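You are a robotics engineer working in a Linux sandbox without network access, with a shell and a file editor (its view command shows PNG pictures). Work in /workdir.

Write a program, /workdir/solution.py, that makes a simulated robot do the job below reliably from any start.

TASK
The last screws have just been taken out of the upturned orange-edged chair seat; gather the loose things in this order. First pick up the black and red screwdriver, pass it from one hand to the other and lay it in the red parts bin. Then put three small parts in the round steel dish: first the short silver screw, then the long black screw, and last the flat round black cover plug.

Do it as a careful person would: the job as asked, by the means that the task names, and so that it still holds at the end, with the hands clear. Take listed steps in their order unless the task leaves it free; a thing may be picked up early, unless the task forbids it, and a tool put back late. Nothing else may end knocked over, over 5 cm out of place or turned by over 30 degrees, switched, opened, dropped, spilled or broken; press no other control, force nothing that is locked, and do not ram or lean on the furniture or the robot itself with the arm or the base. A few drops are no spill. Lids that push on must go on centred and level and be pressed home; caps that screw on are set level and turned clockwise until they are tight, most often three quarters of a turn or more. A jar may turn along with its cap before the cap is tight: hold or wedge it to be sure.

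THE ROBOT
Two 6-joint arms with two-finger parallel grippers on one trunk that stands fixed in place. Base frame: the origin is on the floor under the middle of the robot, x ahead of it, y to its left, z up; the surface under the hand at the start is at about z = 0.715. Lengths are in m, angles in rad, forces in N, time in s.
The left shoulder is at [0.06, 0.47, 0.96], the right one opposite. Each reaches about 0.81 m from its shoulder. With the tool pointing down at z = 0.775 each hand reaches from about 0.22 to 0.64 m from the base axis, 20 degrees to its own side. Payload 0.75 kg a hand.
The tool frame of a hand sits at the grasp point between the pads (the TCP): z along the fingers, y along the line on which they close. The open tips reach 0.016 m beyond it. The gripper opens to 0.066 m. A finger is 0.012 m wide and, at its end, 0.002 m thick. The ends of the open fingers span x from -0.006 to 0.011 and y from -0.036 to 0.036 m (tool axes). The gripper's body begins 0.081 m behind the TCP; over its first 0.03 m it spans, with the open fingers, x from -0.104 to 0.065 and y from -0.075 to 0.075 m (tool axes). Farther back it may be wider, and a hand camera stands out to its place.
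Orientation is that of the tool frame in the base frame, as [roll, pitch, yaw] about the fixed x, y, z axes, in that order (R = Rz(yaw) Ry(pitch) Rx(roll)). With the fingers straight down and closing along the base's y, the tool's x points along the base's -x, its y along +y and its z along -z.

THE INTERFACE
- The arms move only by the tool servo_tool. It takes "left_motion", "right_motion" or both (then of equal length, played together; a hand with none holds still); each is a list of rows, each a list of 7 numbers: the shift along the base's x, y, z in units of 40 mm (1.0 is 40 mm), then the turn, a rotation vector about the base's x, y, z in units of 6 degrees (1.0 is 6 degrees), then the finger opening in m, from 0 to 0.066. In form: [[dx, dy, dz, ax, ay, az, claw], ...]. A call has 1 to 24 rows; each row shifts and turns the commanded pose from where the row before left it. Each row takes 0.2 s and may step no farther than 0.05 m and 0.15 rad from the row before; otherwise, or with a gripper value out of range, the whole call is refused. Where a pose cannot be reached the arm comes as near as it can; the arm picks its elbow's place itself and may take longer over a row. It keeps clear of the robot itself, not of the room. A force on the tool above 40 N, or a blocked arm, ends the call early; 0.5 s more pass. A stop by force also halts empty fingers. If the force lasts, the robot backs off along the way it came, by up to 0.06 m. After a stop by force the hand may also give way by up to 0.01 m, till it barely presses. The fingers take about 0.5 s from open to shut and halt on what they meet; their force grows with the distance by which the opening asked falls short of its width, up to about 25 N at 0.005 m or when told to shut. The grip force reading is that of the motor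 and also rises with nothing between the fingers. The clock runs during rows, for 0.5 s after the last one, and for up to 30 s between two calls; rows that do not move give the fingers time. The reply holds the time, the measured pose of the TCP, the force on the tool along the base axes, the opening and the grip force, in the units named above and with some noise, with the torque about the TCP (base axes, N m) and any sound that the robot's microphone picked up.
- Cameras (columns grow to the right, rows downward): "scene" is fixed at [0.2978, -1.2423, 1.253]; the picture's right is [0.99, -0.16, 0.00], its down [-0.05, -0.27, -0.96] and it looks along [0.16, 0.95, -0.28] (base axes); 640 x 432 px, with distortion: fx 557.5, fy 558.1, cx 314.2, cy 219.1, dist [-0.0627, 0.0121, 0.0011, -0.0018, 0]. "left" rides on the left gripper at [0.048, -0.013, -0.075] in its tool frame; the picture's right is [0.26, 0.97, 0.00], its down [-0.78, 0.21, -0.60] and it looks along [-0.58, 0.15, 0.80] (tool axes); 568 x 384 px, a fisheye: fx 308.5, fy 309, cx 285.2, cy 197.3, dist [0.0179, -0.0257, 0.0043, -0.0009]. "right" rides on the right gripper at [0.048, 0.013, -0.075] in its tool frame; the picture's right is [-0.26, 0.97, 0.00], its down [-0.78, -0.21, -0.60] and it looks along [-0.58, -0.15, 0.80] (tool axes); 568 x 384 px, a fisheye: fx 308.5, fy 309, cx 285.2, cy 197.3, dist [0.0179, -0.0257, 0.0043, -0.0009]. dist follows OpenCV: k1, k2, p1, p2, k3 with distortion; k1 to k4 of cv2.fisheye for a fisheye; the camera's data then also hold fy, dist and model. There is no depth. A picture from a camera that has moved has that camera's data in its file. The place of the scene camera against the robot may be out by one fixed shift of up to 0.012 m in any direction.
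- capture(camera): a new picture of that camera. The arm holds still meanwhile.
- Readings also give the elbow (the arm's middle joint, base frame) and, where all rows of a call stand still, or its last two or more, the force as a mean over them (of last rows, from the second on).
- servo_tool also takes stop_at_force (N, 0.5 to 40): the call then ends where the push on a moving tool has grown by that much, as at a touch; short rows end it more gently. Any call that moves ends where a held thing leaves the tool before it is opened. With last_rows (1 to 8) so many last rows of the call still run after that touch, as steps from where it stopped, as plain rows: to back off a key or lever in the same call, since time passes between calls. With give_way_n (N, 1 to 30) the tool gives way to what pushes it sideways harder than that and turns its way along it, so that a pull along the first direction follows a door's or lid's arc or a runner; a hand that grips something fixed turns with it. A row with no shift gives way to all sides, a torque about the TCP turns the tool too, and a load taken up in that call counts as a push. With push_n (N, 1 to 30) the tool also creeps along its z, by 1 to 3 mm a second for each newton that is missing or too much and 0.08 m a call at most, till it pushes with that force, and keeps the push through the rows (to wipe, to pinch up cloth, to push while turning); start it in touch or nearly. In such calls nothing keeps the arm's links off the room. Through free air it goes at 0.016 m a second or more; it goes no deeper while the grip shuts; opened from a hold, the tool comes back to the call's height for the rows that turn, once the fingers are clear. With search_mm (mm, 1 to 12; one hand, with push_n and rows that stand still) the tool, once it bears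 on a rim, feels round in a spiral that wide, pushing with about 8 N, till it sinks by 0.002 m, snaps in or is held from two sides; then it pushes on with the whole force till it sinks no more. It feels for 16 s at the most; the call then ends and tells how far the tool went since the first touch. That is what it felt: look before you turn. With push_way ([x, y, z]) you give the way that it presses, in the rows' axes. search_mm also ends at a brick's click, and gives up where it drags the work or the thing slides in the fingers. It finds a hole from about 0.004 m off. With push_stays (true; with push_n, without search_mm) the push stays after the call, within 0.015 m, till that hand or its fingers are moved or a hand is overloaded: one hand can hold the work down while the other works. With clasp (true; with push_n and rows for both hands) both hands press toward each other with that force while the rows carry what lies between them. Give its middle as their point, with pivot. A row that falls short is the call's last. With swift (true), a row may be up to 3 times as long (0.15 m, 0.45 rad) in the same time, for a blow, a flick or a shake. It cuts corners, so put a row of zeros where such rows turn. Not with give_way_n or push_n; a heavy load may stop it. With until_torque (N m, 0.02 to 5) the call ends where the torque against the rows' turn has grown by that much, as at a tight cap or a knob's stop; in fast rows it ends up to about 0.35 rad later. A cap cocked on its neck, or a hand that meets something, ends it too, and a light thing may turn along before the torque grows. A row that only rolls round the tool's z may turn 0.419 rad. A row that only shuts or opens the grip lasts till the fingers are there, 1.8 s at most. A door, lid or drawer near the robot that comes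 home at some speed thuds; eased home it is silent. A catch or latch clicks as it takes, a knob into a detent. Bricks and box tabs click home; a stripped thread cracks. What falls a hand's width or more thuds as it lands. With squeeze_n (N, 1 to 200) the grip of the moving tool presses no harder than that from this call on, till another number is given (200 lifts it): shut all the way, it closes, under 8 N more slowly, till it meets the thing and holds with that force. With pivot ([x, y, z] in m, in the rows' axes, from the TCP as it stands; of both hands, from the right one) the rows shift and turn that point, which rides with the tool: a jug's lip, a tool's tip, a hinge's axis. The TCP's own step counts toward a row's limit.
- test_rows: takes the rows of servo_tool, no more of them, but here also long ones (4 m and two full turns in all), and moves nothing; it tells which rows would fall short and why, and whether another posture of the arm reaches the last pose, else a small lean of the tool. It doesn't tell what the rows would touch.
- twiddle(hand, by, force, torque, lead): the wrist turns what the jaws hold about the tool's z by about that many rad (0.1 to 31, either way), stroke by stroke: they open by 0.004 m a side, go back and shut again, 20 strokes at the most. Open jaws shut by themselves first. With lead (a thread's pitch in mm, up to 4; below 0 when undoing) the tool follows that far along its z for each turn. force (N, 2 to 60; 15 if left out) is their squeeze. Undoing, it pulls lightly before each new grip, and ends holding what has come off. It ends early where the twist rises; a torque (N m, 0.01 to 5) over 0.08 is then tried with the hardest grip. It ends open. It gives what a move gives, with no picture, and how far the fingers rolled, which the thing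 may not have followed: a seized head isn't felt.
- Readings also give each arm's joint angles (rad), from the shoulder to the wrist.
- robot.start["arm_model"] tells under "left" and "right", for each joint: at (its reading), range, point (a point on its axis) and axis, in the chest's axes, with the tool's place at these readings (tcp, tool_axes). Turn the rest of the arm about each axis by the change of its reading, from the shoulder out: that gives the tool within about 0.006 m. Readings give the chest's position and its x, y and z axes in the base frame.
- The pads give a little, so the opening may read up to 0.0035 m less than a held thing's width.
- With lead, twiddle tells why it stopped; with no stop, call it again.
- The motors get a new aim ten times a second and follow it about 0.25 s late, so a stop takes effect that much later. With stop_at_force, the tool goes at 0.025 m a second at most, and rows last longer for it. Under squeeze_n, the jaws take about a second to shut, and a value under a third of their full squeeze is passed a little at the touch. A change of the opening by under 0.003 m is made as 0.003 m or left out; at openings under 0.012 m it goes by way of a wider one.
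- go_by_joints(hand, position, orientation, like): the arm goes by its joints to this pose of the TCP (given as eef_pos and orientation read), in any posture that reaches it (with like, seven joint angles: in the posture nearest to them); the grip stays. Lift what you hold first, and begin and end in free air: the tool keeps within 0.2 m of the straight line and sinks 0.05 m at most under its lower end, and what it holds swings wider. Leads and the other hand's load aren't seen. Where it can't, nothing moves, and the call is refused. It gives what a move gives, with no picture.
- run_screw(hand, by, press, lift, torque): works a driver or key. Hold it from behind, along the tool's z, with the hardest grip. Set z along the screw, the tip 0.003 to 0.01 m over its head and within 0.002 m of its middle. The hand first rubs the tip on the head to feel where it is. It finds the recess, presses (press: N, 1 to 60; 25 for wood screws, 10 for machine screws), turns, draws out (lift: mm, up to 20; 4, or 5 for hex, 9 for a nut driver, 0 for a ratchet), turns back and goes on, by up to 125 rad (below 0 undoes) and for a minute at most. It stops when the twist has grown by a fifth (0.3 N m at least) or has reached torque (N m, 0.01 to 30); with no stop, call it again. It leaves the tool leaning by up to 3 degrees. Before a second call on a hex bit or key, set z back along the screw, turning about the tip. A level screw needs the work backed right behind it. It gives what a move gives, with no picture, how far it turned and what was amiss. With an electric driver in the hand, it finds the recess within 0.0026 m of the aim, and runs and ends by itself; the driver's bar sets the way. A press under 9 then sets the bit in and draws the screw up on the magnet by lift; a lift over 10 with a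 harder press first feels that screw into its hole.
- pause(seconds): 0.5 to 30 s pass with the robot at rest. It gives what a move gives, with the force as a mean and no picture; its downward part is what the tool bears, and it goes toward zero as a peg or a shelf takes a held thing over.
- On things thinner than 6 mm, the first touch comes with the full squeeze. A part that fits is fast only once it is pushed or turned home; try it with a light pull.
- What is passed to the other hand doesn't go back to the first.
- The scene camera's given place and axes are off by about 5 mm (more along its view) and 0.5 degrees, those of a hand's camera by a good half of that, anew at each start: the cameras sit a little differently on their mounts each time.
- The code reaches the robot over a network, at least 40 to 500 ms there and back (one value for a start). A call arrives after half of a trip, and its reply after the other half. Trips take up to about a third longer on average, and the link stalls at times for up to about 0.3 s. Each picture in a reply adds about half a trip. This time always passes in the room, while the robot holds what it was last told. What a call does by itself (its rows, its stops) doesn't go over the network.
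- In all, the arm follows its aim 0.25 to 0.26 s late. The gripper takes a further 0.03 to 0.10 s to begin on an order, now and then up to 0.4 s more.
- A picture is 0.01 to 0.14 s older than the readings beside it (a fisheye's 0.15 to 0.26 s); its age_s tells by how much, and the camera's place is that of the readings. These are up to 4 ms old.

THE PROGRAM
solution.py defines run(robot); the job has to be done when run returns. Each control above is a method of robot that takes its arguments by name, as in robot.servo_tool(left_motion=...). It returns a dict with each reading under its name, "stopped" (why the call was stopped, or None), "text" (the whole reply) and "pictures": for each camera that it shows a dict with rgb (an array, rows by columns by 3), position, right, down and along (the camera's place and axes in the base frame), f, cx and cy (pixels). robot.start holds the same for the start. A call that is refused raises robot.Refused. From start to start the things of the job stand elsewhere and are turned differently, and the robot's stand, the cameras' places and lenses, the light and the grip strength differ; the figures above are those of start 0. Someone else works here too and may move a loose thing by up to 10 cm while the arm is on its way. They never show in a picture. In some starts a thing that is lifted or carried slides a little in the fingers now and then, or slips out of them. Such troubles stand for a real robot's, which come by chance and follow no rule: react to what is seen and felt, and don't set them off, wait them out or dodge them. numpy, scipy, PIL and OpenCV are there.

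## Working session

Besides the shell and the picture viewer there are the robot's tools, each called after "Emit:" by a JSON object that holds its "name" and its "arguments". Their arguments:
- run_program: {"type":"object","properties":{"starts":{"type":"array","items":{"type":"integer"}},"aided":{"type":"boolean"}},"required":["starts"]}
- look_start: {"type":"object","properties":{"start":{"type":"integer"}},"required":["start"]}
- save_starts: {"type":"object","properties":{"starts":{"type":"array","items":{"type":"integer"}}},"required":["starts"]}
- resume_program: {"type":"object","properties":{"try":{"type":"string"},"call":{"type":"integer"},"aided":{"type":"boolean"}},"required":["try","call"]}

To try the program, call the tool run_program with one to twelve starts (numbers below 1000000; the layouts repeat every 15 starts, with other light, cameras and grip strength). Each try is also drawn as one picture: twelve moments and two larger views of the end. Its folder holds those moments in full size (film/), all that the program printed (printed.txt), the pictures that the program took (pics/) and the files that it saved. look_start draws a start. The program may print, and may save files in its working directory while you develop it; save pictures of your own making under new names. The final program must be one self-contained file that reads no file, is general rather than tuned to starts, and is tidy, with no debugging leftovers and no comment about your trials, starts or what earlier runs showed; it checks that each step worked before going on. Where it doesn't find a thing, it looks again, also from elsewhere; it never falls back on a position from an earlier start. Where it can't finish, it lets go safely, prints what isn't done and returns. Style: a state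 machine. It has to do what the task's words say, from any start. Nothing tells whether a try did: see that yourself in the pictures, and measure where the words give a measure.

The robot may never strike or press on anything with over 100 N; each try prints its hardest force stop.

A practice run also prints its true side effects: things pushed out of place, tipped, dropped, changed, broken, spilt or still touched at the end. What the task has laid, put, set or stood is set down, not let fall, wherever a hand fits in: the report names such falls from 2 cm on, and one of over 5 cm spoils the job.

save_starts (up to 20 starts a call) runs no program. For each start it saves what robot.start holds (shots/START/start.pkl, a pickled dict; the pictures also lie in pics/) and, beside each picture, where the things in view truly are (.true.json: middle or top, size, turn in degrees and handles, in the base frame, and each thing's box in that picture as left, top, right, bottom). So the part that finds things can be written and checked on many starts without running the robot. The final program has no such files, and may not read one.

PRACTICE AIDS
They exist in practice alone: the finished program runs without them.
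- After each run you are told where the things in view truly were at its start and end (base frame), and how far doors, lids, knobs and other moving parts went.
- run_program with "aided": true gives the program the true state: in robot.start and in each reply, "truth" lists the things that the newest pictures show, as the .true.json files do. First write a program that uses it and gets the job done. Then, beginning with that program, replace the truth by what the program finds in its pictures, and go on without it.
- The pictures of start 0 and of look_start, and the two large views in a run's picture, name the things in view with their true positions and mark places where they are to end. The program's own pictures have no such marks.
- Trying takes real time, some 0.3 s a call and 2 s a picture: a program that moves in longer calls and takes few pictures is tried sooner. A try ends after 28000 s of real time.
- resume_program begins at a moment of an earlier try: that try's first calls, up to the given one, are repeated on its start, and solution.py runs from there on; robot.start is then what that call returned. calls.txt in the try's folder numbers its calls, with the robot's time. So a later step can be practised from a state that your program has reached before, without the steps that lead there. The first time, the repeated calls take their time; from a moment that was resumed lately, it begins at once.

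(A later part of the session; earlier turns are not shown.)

```bash
cd /workdir/dev; cat parts/60_job*
```

```text
# ---------------------------------------------------------------- the job

# Hand, place of the tool, swing off the line from the shoulder and lean, both in degrees.
SURVEY = [("right", (0.36, -0.42, 1.02), 0, -10), ("left", (0.38, 0.33, 1.02), 15, -12),
          ("left", (0.52, 0.25, 0.98), 35, -5), ("left", (0.50, 0.10, 0.96), 10, 8),
          ("left", (0.36, 0.08, 0.96), 55, 0), ("left", (0.36, 0.22, 0.94), -25, 10),
          ("right", (0.52, -0.33, 1.00), -15, -10), ("right", (0.50, -0.14, 0.98), 15, 3),
          ("right", (0.42, 0.02, 0.96), -20, 20), ("right", (0.30, 0.00, 0.94), -35, 0),
          ("right", (0.30, -0.18, 0.96), 15, -15)]
SEARCH_SPOTS = [np.array(spot) for spot in itertools.product((0.28, 0.42, 0.56, 0.7), (-0.36, -0.18, 0.0, 0.18, 0.36))]
HOVER = 0.035 * UP
MOST_SETBACKS = 7
MOST_SETBACKS = 3  #DBG


class Job:
    """The state machine: each state is a method that does one step, checks it and returns the next state."""

    def __init__(self, robot):
        self.robot, self.scene = robot, Scene()
        self.left, self.right = self.arms = [Arm(robot, "left"), Arm(robot, "right")]
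        self.calibration = None
        self.todo = [Driver, SHORT_SCREW, LONG_SCREW, PLUG]
        self.setbacks = Counter()
        self.passed = False
        self.arm = self.left
        self.leads = {}
        self.found = self.held = self.relay = None
        self.if_holding, self.if_empty = None, self.survey

    def run(self):
        state = self.survey
        while state:
            LOG('STATE', state.__name__)  #DBG
            try:
                state = state()
            except (Trouble, self.robot.Refused) as trouble:
                print(f"{state.__name__}: {trouble}")
                LOG('TROUBLE',trouble)  #DBG
                self.setbacks[len(self.todo)] += 1
                retry = self.recover if self.setbacks[len(self.todo)] <= MOST_SETBACKS else self.give_up
                state = {self.give_up: self.finish, self.finish: None}.get(state, retry)
        print("Not put away: " + ", ".join(thing.name for thing in self.todo) if self.todo else "All put away.")

    # ------------------------------------------------------------ moving and looking

    def other(self, arm):
        return self.right if arm is self.left else self.left

    def travel(self, arm, pose, opening=None):
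        gap = arm.gap if opening is None else opening
        arm.follow(self.scene.route(arm, self.other(arm), pose, max(gap, arm.gap)), opening)
        arm.learn_bias()

    def park(self, arm):
        place = np.array([0.34, arm.shoulder[1], 1.0])
        if length(arm.pose.p - place) > 0.08:
            self.travel(arm, Pose(place, downward(0.0, 0.0)))

    def go(self, arm, pose, opening=None):
        self.park(self.other(arm))
        self.travel(arm, pose, opening)

    def look(self, arm):
        view = View(arm, self.robot.capture(camera=arm.side)["pictures"][arm.side])
        if self.calibration:
            self.calibration.add(view, self.scene.seat)
        return view

    def note_dish(self, views):
        """Takes the dish's place from these views, and tells whether they show it."""
        dishes = [dish for view in views for dish in Dish.sightings(view, self.scene.seat, self.scene.dish)]
        LOG('dish',dishes[-2:])  #DBG
        self.scene.dish = max(dishes, key=merit, default=self.scene.dish)
        return bool(dishes)

    def note_bin(self, views):
        found = Bin.find(views, self.scene.seat)
        LOG('bin',found and (found.place,np.degrees(bearing(found.frame.R[:,0])),found.score))  #DBG
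        self.scene.bin = found or self.scene.bin
        return bool(found)

    def overview(self):
        return self.robot.capture(camera="scene")["pictures"]["scene"]["rgb"]

    def look_at(self, target, distance, arm=None, **how):
        if arm is None:
            reach = [length((target - arm.shoulder)[:2]) for arm in self.arms]
            arm = self.right if reach[1] < max(reach[0], 0.68) else self.left
        pose = self.scene.lookout(arm, target, distance, **how)
        if pose:
            self.go(arm, pose, None if len(arm.load) else OPEN)
        return self.look(arm)

    def spots_round(self, place):
        """Where to look for a thing: where it was last, if anywhere, and then ever farther round there."""
        spots = SEARCH_SPOTS
        if place is not None:
            spots = [place] + sorted(spots, key=lambda spot: length(spot - place[:2]))
        return [at_height(spot, self.scene.seat.ground(spot)) for spot in spots]

    def seek_bin(self):
        if not any(self.note_bin([self.look_at(spot + 0.06 * UP, 0.33, self.right)])
                   for spot in self.spots_round(self.scene.bin and self.scene.bin.place)):
            raise Trouble("the bin is not in sight")

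    def seek_dish(self):
        """Finds the dish and returns a view that is aimed at it."""
        for spot in self.spots_round(self.scene.dish and self.scene.dish.place):
            for _ in range(3):
                view = self.look_at(spot, 0.25, self.right)
                if not self.note_dish([view]):
                    break
                if length(self.scene.dish.place - spot) < 0.02:
                    return view
                spot = self.scene.dish.place
        raise Trouble("the dish is not in sight")

    def shut(self, arm, narrowest, widest):
        arm.set_fingers(0.0, 0.006)
        LOG('gap', arm.side, arm.gap)  #DBG
        if not narrowest <= arm.gap <= widest:
            width = arm.gap
            arm.set_fingers(min(width + 0.03, OPEN))
            arm.line(backed(arm.pose, 0.06))
            raise Trouble(f"the {arm.side} fingers shut to {1000 * width:.0f} mm, which is no proper hold")

    @staticmethod
    def let_go(arm, by):
        arm.load = NO_LOAD
        arm.set_fingers(min(arm.gap + by, OPEN), 0.005)

    def release_at(self, arm, pose, by, retreat=0.06):
        arm.line(pose, step=0.004, free=False)
        LOG('release err',(arm.pose.p-pose.p)*1000)  #DBG
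        SNAP(self,'pre-release')  #DBG
        self.let_go(arm, by)
        arm.line(backed(arm.pose, retreat))

    # ------------------------------------------------------------ states

    def survey(self):
        views = []
        for side, place, swing, lean in SURVEY:
            arm, place = getattr(self, side), np.array(place) + 0.01 * self.setbacks[len(self.todo)] * UP
            self.go(arm, Pose(place, downward(arm.bearing_to(place) + np.radians(swing), np.radians(lean))), OPEN)
            views.append(self.look(arm))
        for arm in self.arms:
            fit_mount(arm, [view for view in views if view.arm is arm])
        for view in views:
            view.refresh()
        calibration = Calibration(self.arms, views, Seat(views))
        self.scene.seat, self.calibration = Seat(views), calibration
        self.note_dish(views)
        self.note_bin(views)
        for thing in self.todo:
            sightings = [found for view in views for found in thing.sightings(view, self.scene.seat)]
            if sightings:
                self.leads[thing] = max(sightings, key=merit).place
        self.if_empty = self.find_containers
        return self.find_containers

    def find_containers(self):
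        if not self.scene.dish:
            self.seek_dish()
        if not self.scene.bin:
            self.seek_bin()
        return self.find_driver

    def find_driver(self):
        for spot in self.spots_round(self.leads.get(Driver)):
            sightings = Driver.sightings(self.look_at(spot, 0.32), self.scene.seat)
            if sightings:
                self.found = max(sightings, key=merit)
                self.leads[Driver] = self.found.place
                return self.pick_driver
        raise Trouble("the screwdriver is not in sight")

    def driver_pinch(self, arm, station, steepest):
        place, ground = self.found.at(station), self.scene.seat.ground(self.found.at(Driver.BALANCE))
        return self.scene.pinch(arm, ground, place, 0.0025, bearing(self.found.axis), 0.03, 0.06, steepest)

    def grip_driver(self, arm, pose, narrowest):
        self.arm = arm
        self.go(arm, backed(pose, 0.07), 0.06)
        view = self.look(arm)
        LOG('still there',self.found.likeness(view, Driver.evidence(view)))  #DBG
        if self.found.likeness(view, Driver.evidence(view)).max() < 0.35:
            raise Trouble("the screwdriver is no longer where it was")
        arm.approach(pose)
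        self.shut(arm, narrowest, 0.036)
        self.held = self.found.between_fingers(arm.pose)

    def pick_driver(self):
        """The left hand takes the handle by its belly, which leaves the neck for the right one."""
        arm = self.right if self.passed else self.left
        pose = self.driver_pinch(arm, Driver.NECK if self.passed else Driver.BELLY, 0.5)
        if not pose:
            return self.draw_driver
        self.grip_driver(arm, pose, 0.015)
        arm.load, self.if_holding = self.held.spheres(), self.lay_driver if self.passed else self.hand_over
        arm.line(backed(pose, 0.02).shifted(0.03 * UP))
        return self.if_holding

    def part_places(self):
        return np.reshape([place for thing, place in self.leads.items() if thing is not Driver], (-1, 3))

    def draw_driver(self):
        """Slides a screwdriver that lies too far off for a good hold nearer to the hand."""
        arms = [self.right] if self.passed else self.arms
        for station, arm in itertools.product((Driver.NECK, 0.025, 0.17, 0.21), arms):
            pose = self.driver_pinch(arm, station, 0.85)
            if pose:
                self.grip_driver(arm, pose, 0.001)
                ground = self.scene.seat.ground(self.found.at(Driver.BALANCE))
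                goal = self.scene.resting(arm, self.held, ground, arms[0], self.part_places())
                arm.line(pose.shifted(0.008 * UP), free=False)
                arm.line(goal.shifted(0.005 * UP), free=False)
                self.leads[Driver] = self.held.carried(goal).place
                self.release_at(arm, goal, 0.025)
                return self.find_driver
        raise Trouble("the screwdriver is out of reach")

    def hand_over(self):
        scene, giver, taker = self.scene, self.left, self.right
        wanted = scene.neck_grip(taker)
        give, take = scene.meeting(giver, self.held, taker, wanted)
        self.go(giver, give)
        giver.settle(give, 0.005)
        self.travel(taker, scene.watching(take), OPEN)
        driver = self.held.carried(giver.pose).seen_again(self.look(taker), giver.pose.R[:, 1])
        if not driver:
            raise Trouble("the right camera does not see the screwdriver in the left hand")
        axes = turn(np.cross(take.R @ wanted.axis, driver.axis)) @ take.R
        taker.approach(Pose.holding(wanted.at(Driver.NECK), driver.at(Driver.NECK), axes), scene.NECK_GAP)
        SNAP(self,'pre-take')  #DBG
        self.shut(taker, 0.015, 0.036)
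        self.held = driver.between_fingers(taker.pose)
        self.arm, self.passed, self.if_holding, taker.load = taker, True, self.lay_driver, self.held.spheres()
        self.let_go(giver, 0.04)
        giver.line(backed(giver.pose, 0.07))
        SNAP(self,'taken')  #DBG
        return self.lay_driver

    def lay_driver(self):
        scene, arm = self.scene, self.arm
        self.seek_bin()
        before, plan = self.overview(), scene.plan_laying(arm, self.held)
        if not plan:
            raise Trouble("the hand cannot get the screwdriver down into the bin")
        rest, over, pose = plan
        self.leads[Driver], self.if_empty = rest.place, self.check_driver
        self.go(arm, over)
        arm.line(over)
        if Bin.has_moved(before, self.overview()):
            raise Trouble("the bin is no longer where it was")
        arm.line(pose.toward(over, 0.25))
        LOG('rest',rest.place,np.degrees([bearing(rest.axis),np.arcsin(rest.axis[2])]))  #DBG
        self.release_at(arm, pose, 0.016, 0.09)
        scene.laid = rest
        return self.check_driver

    def check_driver(self):
        for slant in (0.0, 0.35, -0.35):
            view = self.look_at(self.scene.bin.place + 0.06 * UP, 0.3, self.right, slant=slant)
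            SNAP(self,'laid')  #DBG
            if self.note_bin([view]) and self.scene.bin.holds_handle(view):
                return self.next_thing()
        self.scene.laid, self.if_empty = None, self.find_driver
        raise Trouble("the screwdriver is not in the bin")

    def next_thing(self):
        self.todo.pop(0)
        self.if_empty = self.find_part
        return self.find_part if self.todo else self.finish

    def sight_part(self, view):
        """The sightings, outside the dish, of the part whose turn it is."""
        return [found for found in self.todo[0].sightings(view, self.scene.seat)
                if length((found.place - self.scene.dish.place)[:2]) > Dish.RIM]

    def find_part(self):
        """Looks from several sides until two views agree on where the part is and how it rests."""
        part, slants = self.todo[0], itertools.cycle((-0.15, 0.2, -0.4, 0.4))
        for spot in self.spots_round(self.leads.get(part)):
            earlier = []
            for slant in itertools.islice(slants, 4):
                sightings = self.sight_part(self.look_at(spot, 0.21 if earlier else 0.27, slant=slant))
                LOG('sight',[(f.place.round(4),f.axis.round(2),round(f.score,2)) for f in sightings])  #DBG
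                self.found = max((new.joined(old) for new in sightings for old in earlier), key=merit, default=None)
                if self.found and self.found.score > 0.8:
                    LOG('joined',self.found.place,self.found.axis,self.found.score)  #DBG
                    self.leads[part] = self.found.place
                    return self.pick_part
                best = max(sightings, key=merit, default=None)
                if best and best.score > 0.75:
                    spot, earlier = best.place, earlier + sightings
                elif not earlier:
                    break
        raise Trouble(f"the {part.name} is not in sight")

    def pick_part(self):
        part, found = self.todo[0], self.found
        arm, pose = self.right, self.scene.pinch(self.right, found.ground, *part.handhold(found))
        if not pose:
            self.relay = self.scene.relay(self.left, self.right, self.calibration.views)
            arm, pose = self.left, self.scene.pinch(self.left, found.ground, *part.handhold(found), best_lean=self.relay[2])
        if not pose:
            raise Trouble(f"the {part.name} is out of reach")
        self.arm = arm
        self.go(arm, backed(pose, 0.07), Scene.PART_GAP)
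        shift = self.last_look(arm)
        place, pose = found.place + shift, pose.shifted(shift)
        arm.approach(pose)
        SNAP(self,'pre-pinch')  #DBG
        self.shut(arm, 0.0015, 2 * part.head + 0.004)
        if found.axis[2] > 0.9 and arm.gap > part.head + part.shank - 0.001:
            # The very tips have caught the head, which lies flat on the ground: take the shank instead.
            arm.set_fingers(Scene.PART_GAP)
            arm.approach(pose.shifted(0.0015 * UP))
            self.shut(arm, 0.0015, 2 * part.head + 0.004)
        self.held = Hold(arm.pose.into(at_height(place, found.ground)) * [1, 0, 1], np.arcsin(-pose.R[2, 0]))
        arm.load = part.spheres(arm.pose.into(place) * [1, 0, 1], found.axis @ pose.R)
        self.if_holding = self.lay_part if arm is self.right else self.bring_nearer
        arm.line(backed(pose, 0.02).shifted(0.015 * UP))
        SNAP(self,'lifted')  #DBG
        return self.if_holding

    def last_look(self, arm):
        """By how much the hand, just short of the part, sees it off its place."""
        posture = self.found.scores.argmax()
        shifts = [seen.places[posture] - self.found.place for seen in self.sight_part(self.look(arm)) if seen.score > 0.8]
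        shift = min(shifts, key=length, default=np.zeros(3))
        LOG('shift',shift*1000,len(shifts))  #DBG
        if length(shift) > 0.008:
            self.leads[self.todo[0]] = self.found.place + shift
            raise Trouble(f"the {self.todo[0].name} is no longer where it was")
        return shift

    def set_down(self, pose):
        self.go(self.arm, pose.shifted(0.02 * UP))
        self.arm.line(pose.shifted(0.008 * UP), step=0.004)
        self.leads[self.todo[0]] = pose.out(self.held.foot)
        self.release_at(self.arm, pose, 0.014)

    def bring_nearer(self):
        """The left hand cannot reach the dish, so it sets the part down where the right one can."""
        pose = self.held.over(self.left, *self.relay)
        self.go(self.left, pose.shifted(HOVER))
        self.set_down(pose)
        return self.find_part

    def lay_part(self):
        scene, arm = self.scene, self.arm
        expected, pose = scene.dish.place, scene.dish_pose(arm, self.held)
        self.if_empty = self.check_part
        self.go(arm, pose.shifted(HOVER))
        if not self.note_dish([self.look(arm)]):
            self.seek_dish()
        if length(scene.dish.place - expected) > 0.01:
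            raise Trouble("the dish is no longer where it was")
        self.set_down(pose.shifted(scene.dish.place - expected))
        return self.check_part

    def check_part(self):
        part, view = self.todo[0], self.seek_dish()
        contents = self.scene.dish.contents(view)
        new = cdist(contents, self.scene.contents).min(1, initial=1.0) > 0.004
        LOG('contents',len(self.scene.contents),len(contents),new.sum())  #DBG
        if new.sum() * Dish.PITCH ** 2 < 0.3 * part.area:
            self.if_empty = self.find_part
            raise Trouble(f"the {part.name} is not in the dish")
        self.scene.contents = contents
        return self.next_thing()

    def recover(self):
        """Gets the hands into free air and takes the job up again where it stands."""
        reply = self.robot.pause(seconds=0.5)
        for arm in (self.other(self.arm), self.arm):
            arm.read(reply)
            halted = arm.halted
            if len(arm.load) and arm.gap < 0.001:
                self.leads[self.todo[0]] = arm.pose.p
            if arm.opening == 0 and (arm.gap < 0.001 or not len(arm.load)):
                self.let_go(arm, 0.02)
            if halted:
                if not len(arm.load):
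                    with suppress(Trouble):
                        arm.line(backed(arm.pose, 0.05))
                arm.withdraw()
        return self.if_holding if len(self.arm.load) else self.if_empty

    def give_up(self):
        """Sets down whatever is still in a hand."""
        self.recover()
        arm = self.arm
        if len(arm.load):
            if self.todo[0] is Driver:
                pose = self.scene.resting(arm, self.held, SEAT_Z, arm, self.part_places())
            else:
                pose = self.held.over(arm, *self.scene.relay(arm, arm, self.calibration.views))
            self.go(arm, pose.shifted(HOVER))
            self.release_at(arm, pose, 0.025)
        return self.finish

    def finish(self):
        for arm in (self.arm, self.other(self.arm)):
            self.park(arm)


def merit(sighting):
    return sighting.score


def run(robot):
    Job(robot).run()
```

```bash
cd /workdir/dev; cat parts/40_things*
```

```text
# ---------------------------------------------------------------- the dish and the bin

def polish(score, start, steps):
    """The parameters near `start` with the highest score."""
    simplex = start + np.vstack([np.zeros(len(steps)), np.diag(steps)])
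    return minimize(lambda values: -score(values), start, method="Nelder-Mead",
                    options={"initial_simplex": simplex, "xatol": 3e-4, "fatol": 1.0, "maxfev": 250}).x


class Dish(namedtuple("Dish", "place score")):
    name = "steel dish"
    RIM, FLOOR, TOP, FLOOR_Z = 0.061, 0.045, TABLE_Z + 0.023, TABLE_Z + 0.002
    PITCH = 0.001

    @classmethod
    def sightings(cls, view, seat, known=None):
        """A circle of the rim's size where grey steel gives way to yellow wood; less will do at the known place."""
        sheet = view.sheet(view.target(TABLE_Z), 0.36, 0.0015, cls.TOP, coarsest=0.004)
        _, red, yellow = tints(sheet.rgb, 1.3)
        seen = morph(sheet.seen & seat.surface(view, sheet, 0.0) & (red < 0.6), cv2.MORPH_ERODE, 2)
        slopes = np.dstack(np.gradient(yellow))
        slopes *= (seen / np.hypot(length(slopes), 0.012))[..., None]
        offsets = np.dstack(np.mgrid[-45:46, -45:46]) * sheet.pitch
        ring = np.exp(-((length(offsets) - cls.RIM) / sheet.pitch) ** 2)

        def round_rim(image, weights):
            return cv2.filter2D(image, -1, ring * weights / ring.sum(), borderType=cv2.BORDER_CONSTANT)

        outward = sum(round_rim(slopes[..., k], offsets[..., k] / cls.RIM) for k in (0, 1))
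        scores = outward / (round_rim(1.0 * seen, 0.8) + 0.2)
        if known:
            scores += 0.12 * (length((sheet.places() - known.place)[..., :2]) < 0.01)
        _, best, _, spot = cv2.minMaxLoc(scores)
        return [cls(at_height(sheet.place(spot), cls.FLOOR_Z), best)] if best > 0.6 else []

    def contents(self, view):
        """The spots of the floor that something covers, one for each square of PITCH, from the dish's middle."""
        sheet = view.sheet(self.place, self.RIM, self.PITCH, self.FLOOR_Z)
        offsets = sheet.places() - self.place
        floor = sheet.seen & (length(offsets) < self.FLOOR - 0.003)
        rgb = np.where(floor[..., None], sheet.rgb, np.median(sheet.rgb[floor], axis=0)).astype(np.uint8)
        marks = np.abs(tints(rgb, 0.7)[0] - tints(cv2.medianBlur(rgb, 45))[0]) > 0.25
        DBG.append((sheet.rgb,morph(morph(marks, cv2.MORPH_CLOSE, 3), cv2.MORPH_OPEN, 2)))  #DBG
        return offsets[morph(morph(marks, cv2.MORPH_CLOSE, 3), cv2.MORPH_OPEN, 2)]

    def distance(self, points):
        """Distance to the sloping wall."""
        offset = np.c_[length((points - self.place)[:, :2]) - self.FLOOR, points[:, 2] - self.FLOOR_Z]
        wall = np.array([self.RIM - self.FLOOR, self.TOP - self.FLOOR_Z])
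        return length(offset - np.clip(offset @ wall / (wall @ wall), 0, 1)[:, None] * wall)


class Bin(namedtuple("Bin", "frame score")):
    name = "parts bin"
    HEIGHT, FLOOR_Z = 0.125, TABLE_Z + 0.003
    # Opposite corners of the two sides, the back, the low front and the ledge inside the back.
    WALLS = np.array([[(-0.075, -0.1175, 0), (-0.070, 0.1175, 0.125)], [(0.070, -0.1175, 0), (0.075, 0.1175, 0.125)],
                      [(-0.075, 0.113, 0), (0.075, 0.1175, 0.125)], [(-0.075, -0.1175, 0), (0.075, -0.110, 0.068)],
                      [(-0.075, 0.102, 0.105), (0.075, 0.1175, 0.125)]])
    # The inner top edges of the front, the back and the sides: bearing and distance from the middle, and height.
    EDGES = [(-np.pi / 2, 0.110, 0.068), (np.pi / 2, 0.102, 0.125), (0.0, 0.07, 0.125), (np.pi, 0.07, 0.125)]
    FLOOR = np.array([(-0.075, -0.1175, 0), (0.075, 0.1175, 0.003)])
    OUTLINES = np.array([list(itertools.product(*np.linspace(*box, 5).T)) for box in [*WALLS[:4], FLOOR]])

    @property
    def place(self):
        return self.frame.p

    @classmethod
    def find(cls, views, seat):
        """Fits the bin's outline to the red in all these views at once."""
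        maps, spots = [], []
        for view in views:
            kinds, clear = colours(view.rgb), view.clear() > 0
            rows, columns = np.nonzero(morph(kinds.red & clear, cv2.MORPH_OPEN, 6)[::4, ::4])
            places = view.slide_to(view.camera.p + view.rays(4.0 * np.c_[columns, rows]), TABLE_Z + 0.06)
            places = places[(seat.beyond(places) > 0) & (length(places - view.camera.p) < 0.7)]
            if len(places) > 60:
                spots.append(places)
                maps.append((view, ((2.0 * kinds.red - 1) * (clear & ~kinds.orange))[::2, ::2].copy()))
        if not maps:
            return None

        def placed(values, share=0.0):
            return cls(Pose(at_height(values, TABLE_Z), rot_z(values[2])), share)

        def score(values):
            return sum(evidence[placed(values).cover(view, cls.OUTLINES)].sum() for view, evidence in maps)

        middle = np.median(np.vstack(spots), axis=0)[:2]
        best = max((polish(score, np.r_[middle, yaw], (0.03, 0.03, 0.3)) for yaw in np.arange(4) * np.pi / 4),
                   key=score)
        best = max((polish(score, best + [0, 0, yaw], (0.01, 0.01, 0.1)) for yaw in np.arange(4) * np.pi / 2),
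                   key=score)
        share = score(best) / sum((evidence > 0).sum() for _, evidence in maps)
        return placed(best, share) if share > 0.55 else None

    def cover(self, view, solids):
        """Mask, at half the picture's size, of these convex solids in the bin's frame."""
        mask = np.zeros(view.rgb[::2, ::2, 0].shape, np.uint8)
        for pixels in view.project(self.frame.out(solids)):
            cv2.fillConvexPoly(mask, cv2.convexHull((pixels * 8).astype(np.int32)), 1, shift=4)
        return mask > 0

    def holds_handle(self, view):
        """Whether a black thing of some size shows against the red inside, which tinges it."""
        inside = self.cover(view, self.OUTLINES) & self.cover(view, at_height(self.OUTLINES[-1:], self.HEIGHT))
        inside = morph(inside & (view.clear()[::2, ::2] > 0), cv2.MORPH_ERODE, 5)
        light, red, yellow = (tint[::2, ::2] for tint in tints(view.rgb))
        black = (red < 0.6 * np.median(red[inside])) & (yellow < 0.2) & (light < np.median(light[inside]) + 0.2)
        area = morph(black & inside, cv2.MORPH_OPEN, 1).sum() * (2 * length(self.place - view.camera.p) / view.focal[0]) ** 2
        LOG('handle area',round(1e6*area))  #DBG
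        return area > 500e-6

    def distance(self, points):
        offset = np.abs(self.frame.into(points)[:, None] - self.WALLS.mean(1)) - np.ptp(self.WALLS, axis=1) / 2
        return length(np.maximum(offset, 0)).min(1)

    @staticmethod
    def has_moved(before, after):
        """Whether red and wood have changed places between two pictures of the fixed camera."""
        before, after = colours(before), colours(after)
        LOG('bin change',morph(before.red & after.wood | before.wood & after.red, cv2.MORPH_OPEN, 1).sum())  #DBG
        return morph(before.red & after.wood | before.wood & after.red, cv2.MORPH_OPEN, 1).sum() > 400


# ---------------------------------------------------------------- the screwdriver

class Driver(namedtuple("Driver", "butt axis score")):
    name = "screwdriver"
    LENGTH, BELLY, NECK, BALANCE, BUTT_HEIGHT, DIP = 0.234, 0.045, 0.122, 0.08, 0.017, 0.06
    STATIONS = np.array([0.016, 0.036, 0.056, 0.076, 0.096, 0.118, 0.136, 0.15, 0.165, 0.18, 0.195, 0.213, 0.231])
    RADII = np.array([0.0165, 0.0155, 0.0155, 0.014, 0.012, 0.012, 0.005, *[0.003] * 6])

    def at(self, station):
        return self.butt + np.multiply.outer(station, self.axis)

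    @property
    def place(self):
        return self.at(self.LENGTH / 2)

    def carried(self, pose):
        return self._replace(butt=pose.out(self.butt), axis=pose.R @ self.axis)

    def spheres(self):
        return np.c_[self.at(self.STATIONS), self.RADII]

    def distance(self, points):
        return (cdist(points, self.at(self.STATIONS)) - self.RADII).min(1)

    @classmethod
    def lying(cls, x, y, heading, ground):
        """At rest, with the middle of its red inlays at x, y."""
        axis = (rot_z(heading) @ rot_y(cls.DIP))[:, 0]
        return cls(at_height([x, y] - 0.067 * axis[:2], ground + cls.BUTT_HEIGHT), axis, 0.0)

    @staticmethod
    def evidence(view):
        light, red, yellow = tints(view.rgb, 0.8)
        return np.clip((red - 1.5 * np.maximum(yellow, 0) - 0.1) / 0.3, 0, 1), light - 2 * yellow, view.clear()

    def likeness(self, view, evidence):
        """How well the red inlays and the bright shaft show where this pose puts them, each up to 1."""
        redness, shine, clear = evidence
        across = unit(np.cross(self.axis, view.camera.p - self.butt))
        facing = np.cross(across, self.axis)

        def probe(image, stations, sideways, lift):
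            pixels = view.project(self.at(stations)[:, None] + np.outer(sideways, across) + np.outer(lift, facing))
            return sample(image, pixels), sample(clear, pixels)

        def red_in(stations, sideways, lift=0.0):
            values, seen = probe(redness, stations, sideways, lift)
            return (values * seen).sum() / (seen.sum() + 0.1 * seen.size)

        sine, cosine = np.sin(np.linspace(-1.1, 1.1, 13)), np.cos(np.linspace(-1.1, 1.1, 13))
        inlays = (2.0 * red_in(np.linspace(0.034, 0.100, 24), 0.014 * sine, 0.014 * cosine)
                  - red_in(np.r_[0.018:0.031:5j, 0.104:0.118:5j], 0.012 * sine, 0.012 * cosine)
                  - 2.0 * red_in(np.linspace(0.02, 0.12, 20), [-0.023, -0.018, 0.018, 0.023])
                  + 0.2 * red_in(np.linspace(0.1255, 0.1285, 3), 0.008 * sine, 0.008 * cosine))
        values, seen = probe(shine, np.linspace(0.131, 0.219, 30), [-0.008, -0.001, 0.001, 0.008], 0.0)
        ridge = np.tanh((values[:, 1:3].mean(1) - values[:, [0, 3]].max(1)) / 0.5)
        seen = seen.all(1)
        return np.array([inlays, np.maximum(ridge, -0.1) @ seen / (seen.sum() + 5)])

    def seen_again(self, view, normal):
        """The pose near this one that the view shows, or None; along `normal` it is the least in doubt."""
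        across = unit(np.cross(self.axis, view.camera.p - self.butt))
        evidence, sideways = self.evidence(view), unit(across - 0.8 * (across @ normal) * normal)

        def moved(along, aside, angle):
            axis = unit(self.axis + angle * sideways)
            return Driver(self.at(0.1 + along) + aside * sideways - 0.1 * axis, axis, 0.0)

        def score(values):
            return moved(*values).likeness(view, evidence).sum() - length(values * np.array([1, 1, 0.1]))

        guesses = sorted(itertools.product(np.linspace(-0.024, 0.024, 5), np.linspace(-0.032, 0.032, 17),
                                           np.linspace(-0.4, 0.4, 17)), key=score)
        best = max((polish(score, np.array(guess), (0.004, 0.002, 0.02)) for guess in guesses[-3:]), key=score)
        LOG('seen_again',best*1000,moved(*best).likeness(view, evidence))  #DBG
        return moved(*best) if (moved(*best).likeness(view, evidence) > [0.1, 0.35]).all() else None

    def between_fingers(self, pose):
        """This pose in the frame of a hand whose fingers have drawn it to their middle."""
        held = self.carried(pose.inverse())
        return Driver(held.butt * [1, 0, 1], unit(held.axis * [1, 0, 1]), 0.0)

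    @classmethod
    def sightings(cls, view, seat):
        found, evidence = [], cls.evidence(view)
        for ground in (SEAT_Z, TABLE_Z):
            sheet = view.sheet(view.target(ground), 0.33, 0.0015, ground + 0.025)
            _, red, yellow = tints(sheet.rgb, 0.6)
            inlays = (red - 1.5 * np.maximum(yellow, 0) > 0.25) & sheet.seen & seat.surface(view, sheet, 0.005)
            _, _, stats, middles = cv2.connectedComponentsWithStats(morph(inlays, cv2.MORPH_CLOSE, 5).astype(np.uint8))
            areas = stats[:, cv2.CC_STAT_AREA] * sheet.pitch ** 2

            def score(values):
                return cls.lying(*values, ground).likeness(view, evidence).sum()

            for x, y, _ in sheet.place(middles[(areas > 250e-6) & (areas < 4000e-6)]):
                guesses = sorted(([x, y, heading] for heading in np.radians(np.arange(0, 360, 1.5))), key=score)
                best = max((polish(score, np.array(guess), (0.004, 0.004, 0.02)) for guess in guesses[-2:]), key=score)
                driver = cls.lying(*best, ground)
                likeness = driver.likeness(view, evidence)
                if likeness.min() > 0.35 and likeness.mean() > 0.6 and seat.ground(driver.at(cls.BALANCE)) == ground:
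                    found.append(driver._replace(score=likeness.mean()))
        return found


# ---------------------------------------------------------------- the small parts

class Sighting(namedtuple("Sighting", "places axes scores ground")):
    """A small part as seen: its place, its axis and a score for each way that it might rest."""

    @property
    def score(self):
        return self.scores.max()

    @property
    def place(self):
        return self.places[self.scores.argmax()]

    @property
    def axis(self):
        return self.axes[self.scores.argmax()]

    def joined(self, other):
        """Two views agree on the place only for the right way of resting."""
        discord = (length(self.places - other.places) / 0.008) ** 2
        return self._replace(places=(self.places + other.places) / 2, scores=(self.scores + other.scores) / 2 - discord)


def neighbours(mask, middle):
    """The patches of a mask other than the one that fills most of its middle."""
    _, labels = cv2.connectedComponents(morph(mask, cv2.MORPH_CLOSE, 2).astype(np.uint8))
    own = 1 + np.bincount(labels[middle], minlength=2)[1:].argmax()
    return morph((labels > 0) & (labels != own), cv2.MORPH_DILATE, 1)


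class Part(namedtuple("Part", "name finish head thick shank long")):
    """A round head (radius, thickness) with a shank (radius) that ends `long` from the head's top.

    Its place is the middle of the head, and its axis points from there along the shank.
    """

    # Least and most by which a finish differs from the ground in brightness, redness and yellowness.
    TINTS = {("silver", SEAT_Z): [(0.3, -0.07, -0.07), (1.5, 0.07, 0.1)],
             ("bronzed", SEAT_Z): [(-1.2, 0.05, 0.03), (-0.05, 0.22, 0.17)],
             ("silver", TABLE_Z): [(-0.6, -0.15, -0.35), (0.8, 0.03, -0.045)],
             ("bronzed", TABLE_Z): [(-1.8, -0.03, -0.3), (-0.4, 0.15, 0.0)],
             ("black", TABLE_Z): [(-1.4, -0.15, -0.4), (-0.15, 0.0, -0.1)]}
    PITCH, HALF, REACH = 0.0007, 42, 20

    @property
    def area(self):
        return np.pi * self.head ** 2

    def spheres(self, place, axis):
        """Balls (x, y, z, radius) that cover it, with a little to spare."""
        stations = [0.0, max(self.long - self.thick / 2 - self.shank, 0.0)]
        return np.c_[place + np.outer(stations, axis), [self.head + 0.003, self.shank + 0.003]]

    def handhold(self, found):
        """The point to pinch, the fingertips' height over the ground, and the heading to pinch across."""
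        if abs(found.axis[2]) < 0.9:
            return found.place, 0.0015, bearing(found.axis)
        return at_height(found.place, found.ground + self.long - 0.002), self.thick + 0.0022, None

    def postures(self):
        """The ways it can rest: the height of its place, and its axis."""
        yield self.thick / 2, UP
        yield self.long - self.thick / 2, -UP
        if self.long > 2 * self.head:
            dip = np.arctan2(self.head - self.shank, self.long - self.thick)
            for heading in np.radians(np.arange(0, 360, 10)):
                yield self.head * np.cos(dip), (rot_z(heading) @ rot_y(dip))[:, 0]

    def silhouette(self, view, sheet, place, axis):
        across = unit(np.cross(axis, [0.6, 0.0, 0.8] if abs(axis[2]) > 0.9 else UP))
        angles = np.linspace(0, 2 * np.pi, 20, endpoint=False)
        ring = np.outer(np.cos(angles), across) + np.outer(np.sin(angles), np.cross(axis, across))
        mask = np.zeros((2 * self.HALF + 1,) * 2, np.uint8)
        for radius, end in ((self.head, self.thick / 2), (self.shank, self.long - self.thick / 2)):
            points = np.vstack([place + radius * ring + along * axis for along in (-self.thick / 4, end)])
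            pixels = sheet.pixel(view.slide_to(points, sheet.z)) - sheet.pixel(view.slide_to(place, sheet.z))
            cv2.fillConvexPoly(mask, cv2.convexHull(((pixels + self.HALF) * 16).astype(np.int32)), 1, shift=4)
        return cv2.GaussianBlur(mask.astype(np.float32), (0, 0), 0.7)

    def evidence(self, difference, kinds, ground):
        """How much each pixel looks like this part rather than like the ground, from 0 to 1."""
        light, red, yellow = difference
        grey = (-yellow - 0.05) / 0.08
        if ground == SEAT_Z and self.finish == "silver":
            likeness = (light - 0.1) / 0.25
        elif ground == SEAT_Z:
            likeness = np.maximum((red + yellow - 0.04) / 0.1, (-light - 0.25) / 0.35)
        elif self.finish == "bronzed":
            likeness = (-light - 0.35) / 0.3
        elif self.finish == "silver":
            likeness = np.maximum(grey, np.minimum(cv2.dilate(grey, disc(4)), (-light - 0.15) / 0.2))
        else:
            likeness = np.minimum(grey, (-light - 0.05) / 0.15)
        if ground == TABLE_Z:
            likeness[bulk(kinds.dark, 0.016 / self.PITCH)] = 0
        return np.clip(likeness, 0, 1).astype(np.float32)

    def sightings(self, view, seat):
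        found = []
        for ground in (z for z in (SEAT_Z, TABLE_Z) if (self.finish, z) in self.TINTS):
            sheet = view.sheet(view.target(ground), 0.26, self.PITCH, ground + 0.006, coarsest=0.002)
            small = cv2.medianBlur(cv2.resize(sheet.rgb, None, fx=0.25, fy=0.25, interpolation=cv2.INTER_AREA), 21)
            difference = np.subtract(tints(sheet.rgb, 0.7), tints(cv2.resize(small, sheet.seen.shape)))
            blobs = morph(self.evidence(difference, colours(sheet.rgb), ground) > 0.5, cv2.MORPH_CLOSE, 2)
            blobs = morph(blobs, cv2.MORPH_OPEN, 0.6 * self.shank / sheet.pitch)
            usable = morph(sheet.seen, cv2.MORPH_ERODE, 14) & seat.surface(view, sheet, 0.004)
            _, _, stats, middles = cv2.connectedComponentsWithStats(blobs.astype(np.uint8))
            sizes = stats[:, cv2.CC_STAT_AREA] * sheet.pitch ** 2 / self.area
            found += [self.examine(view, sheet, middle, ground) for middle in middles[(sizes > 0.3) & (sizes < 4)]
                      if usable[int(middle[1]), int(middle[0])]]
        return [sighting for sighting in found if sighting and sighting.score > 0.66]

    def examine(self, view, sheet, middle, ground):
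        """Tests one blob for the right surroundings, tint and shape."""
        half = self.HALF + self.REACH
        window = cv2.getRectSubPix(sheet.rgb, (2 * half + 1,) * 2, tuple(middle))
        radius = length(np.dstack(np.mgrid[-half:half + 1, -half:half + 1])) * sheet.pitch
        around, kinds = np.abs(radius - 0.022) < 0.005, colours(window)
        bare = around & (kinds.dark if ground == SEAT_Z else kinds.wood | kinds.glare)
        if bare.sum() < 0.45 * around.sum():
            return None
        tint = np.array(tints(window, 0.7))
        difference = tint - np.median(tint[:, bare], axis=1)[:, None, None]
        evidence = self.evidence(difference, kinds, ground) * ((radius < 0.024) & (tint[1] < 0.4))
        evidence[neighbours(evidence > 0.5, radius < self.head)] *= 0.25
        mean = (difference * evidence).sum((1, 2)) / (evidence.sum() + 1)
        least, most = self.TINTS[self.finish, ground]
        is_ring = evidence[radius < 0.003].mean() < evidence[np.abs(radius - 0.0068) < 0.001].mean() - 0.3
        if is_ring or (mean < least).any() or (mean > most).any():
            DBG.append((Sighting(np.array([sheet.place(middle)]),np.array([UP]),np.array([-1.0-is_ring]),ground), window[20:-20,20:-20], evidence[20:-20,20:-20], mean))  #DBG
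            return None
        evidence, fits = cv2.morphologyEx(evidence, cv2.MORPH_CLOSE, disc(3)), []
        for height, axis in self.postures():
            mask = self.silhouette(view, sheet, view.slide_to(sheet.place(middle), ground + height), axis)
            _, shared, _, spot = cv2.minMaxLoc(cv2.matchTemplate(evidence, mask, cv2.TM_CCORR))
            fits.append((view.slide_to(sheet.place(middle + spot - self.REACH), ground + height), axis,
                         2 * shared / ((mask ** 2).sum() + (evidence ** 2).sum())))
        DBG.append((Sighting(*map(np.array, zip(*fits)), ground), window[20:-20,20:-20], evidence[20:-20,20:-20], mean))  #DBG
        return Sighting(*map(np.array, zip(*fits)), ground)


DBG=[]  #DBG
SHORT_SCREW = Part("short silver screw", "silver", head=0.0068, thick=0.004, shank=0.0028, long=0.016)
LONG_SCREW = Part("long black screw", "bronzed", head=0.007, thick=0.004, shank=0.003, long=0.024)
PLUG = Part("cover plug", "black", head=0.011, thick=0.0025, shank=0.008, long=0.009)
```

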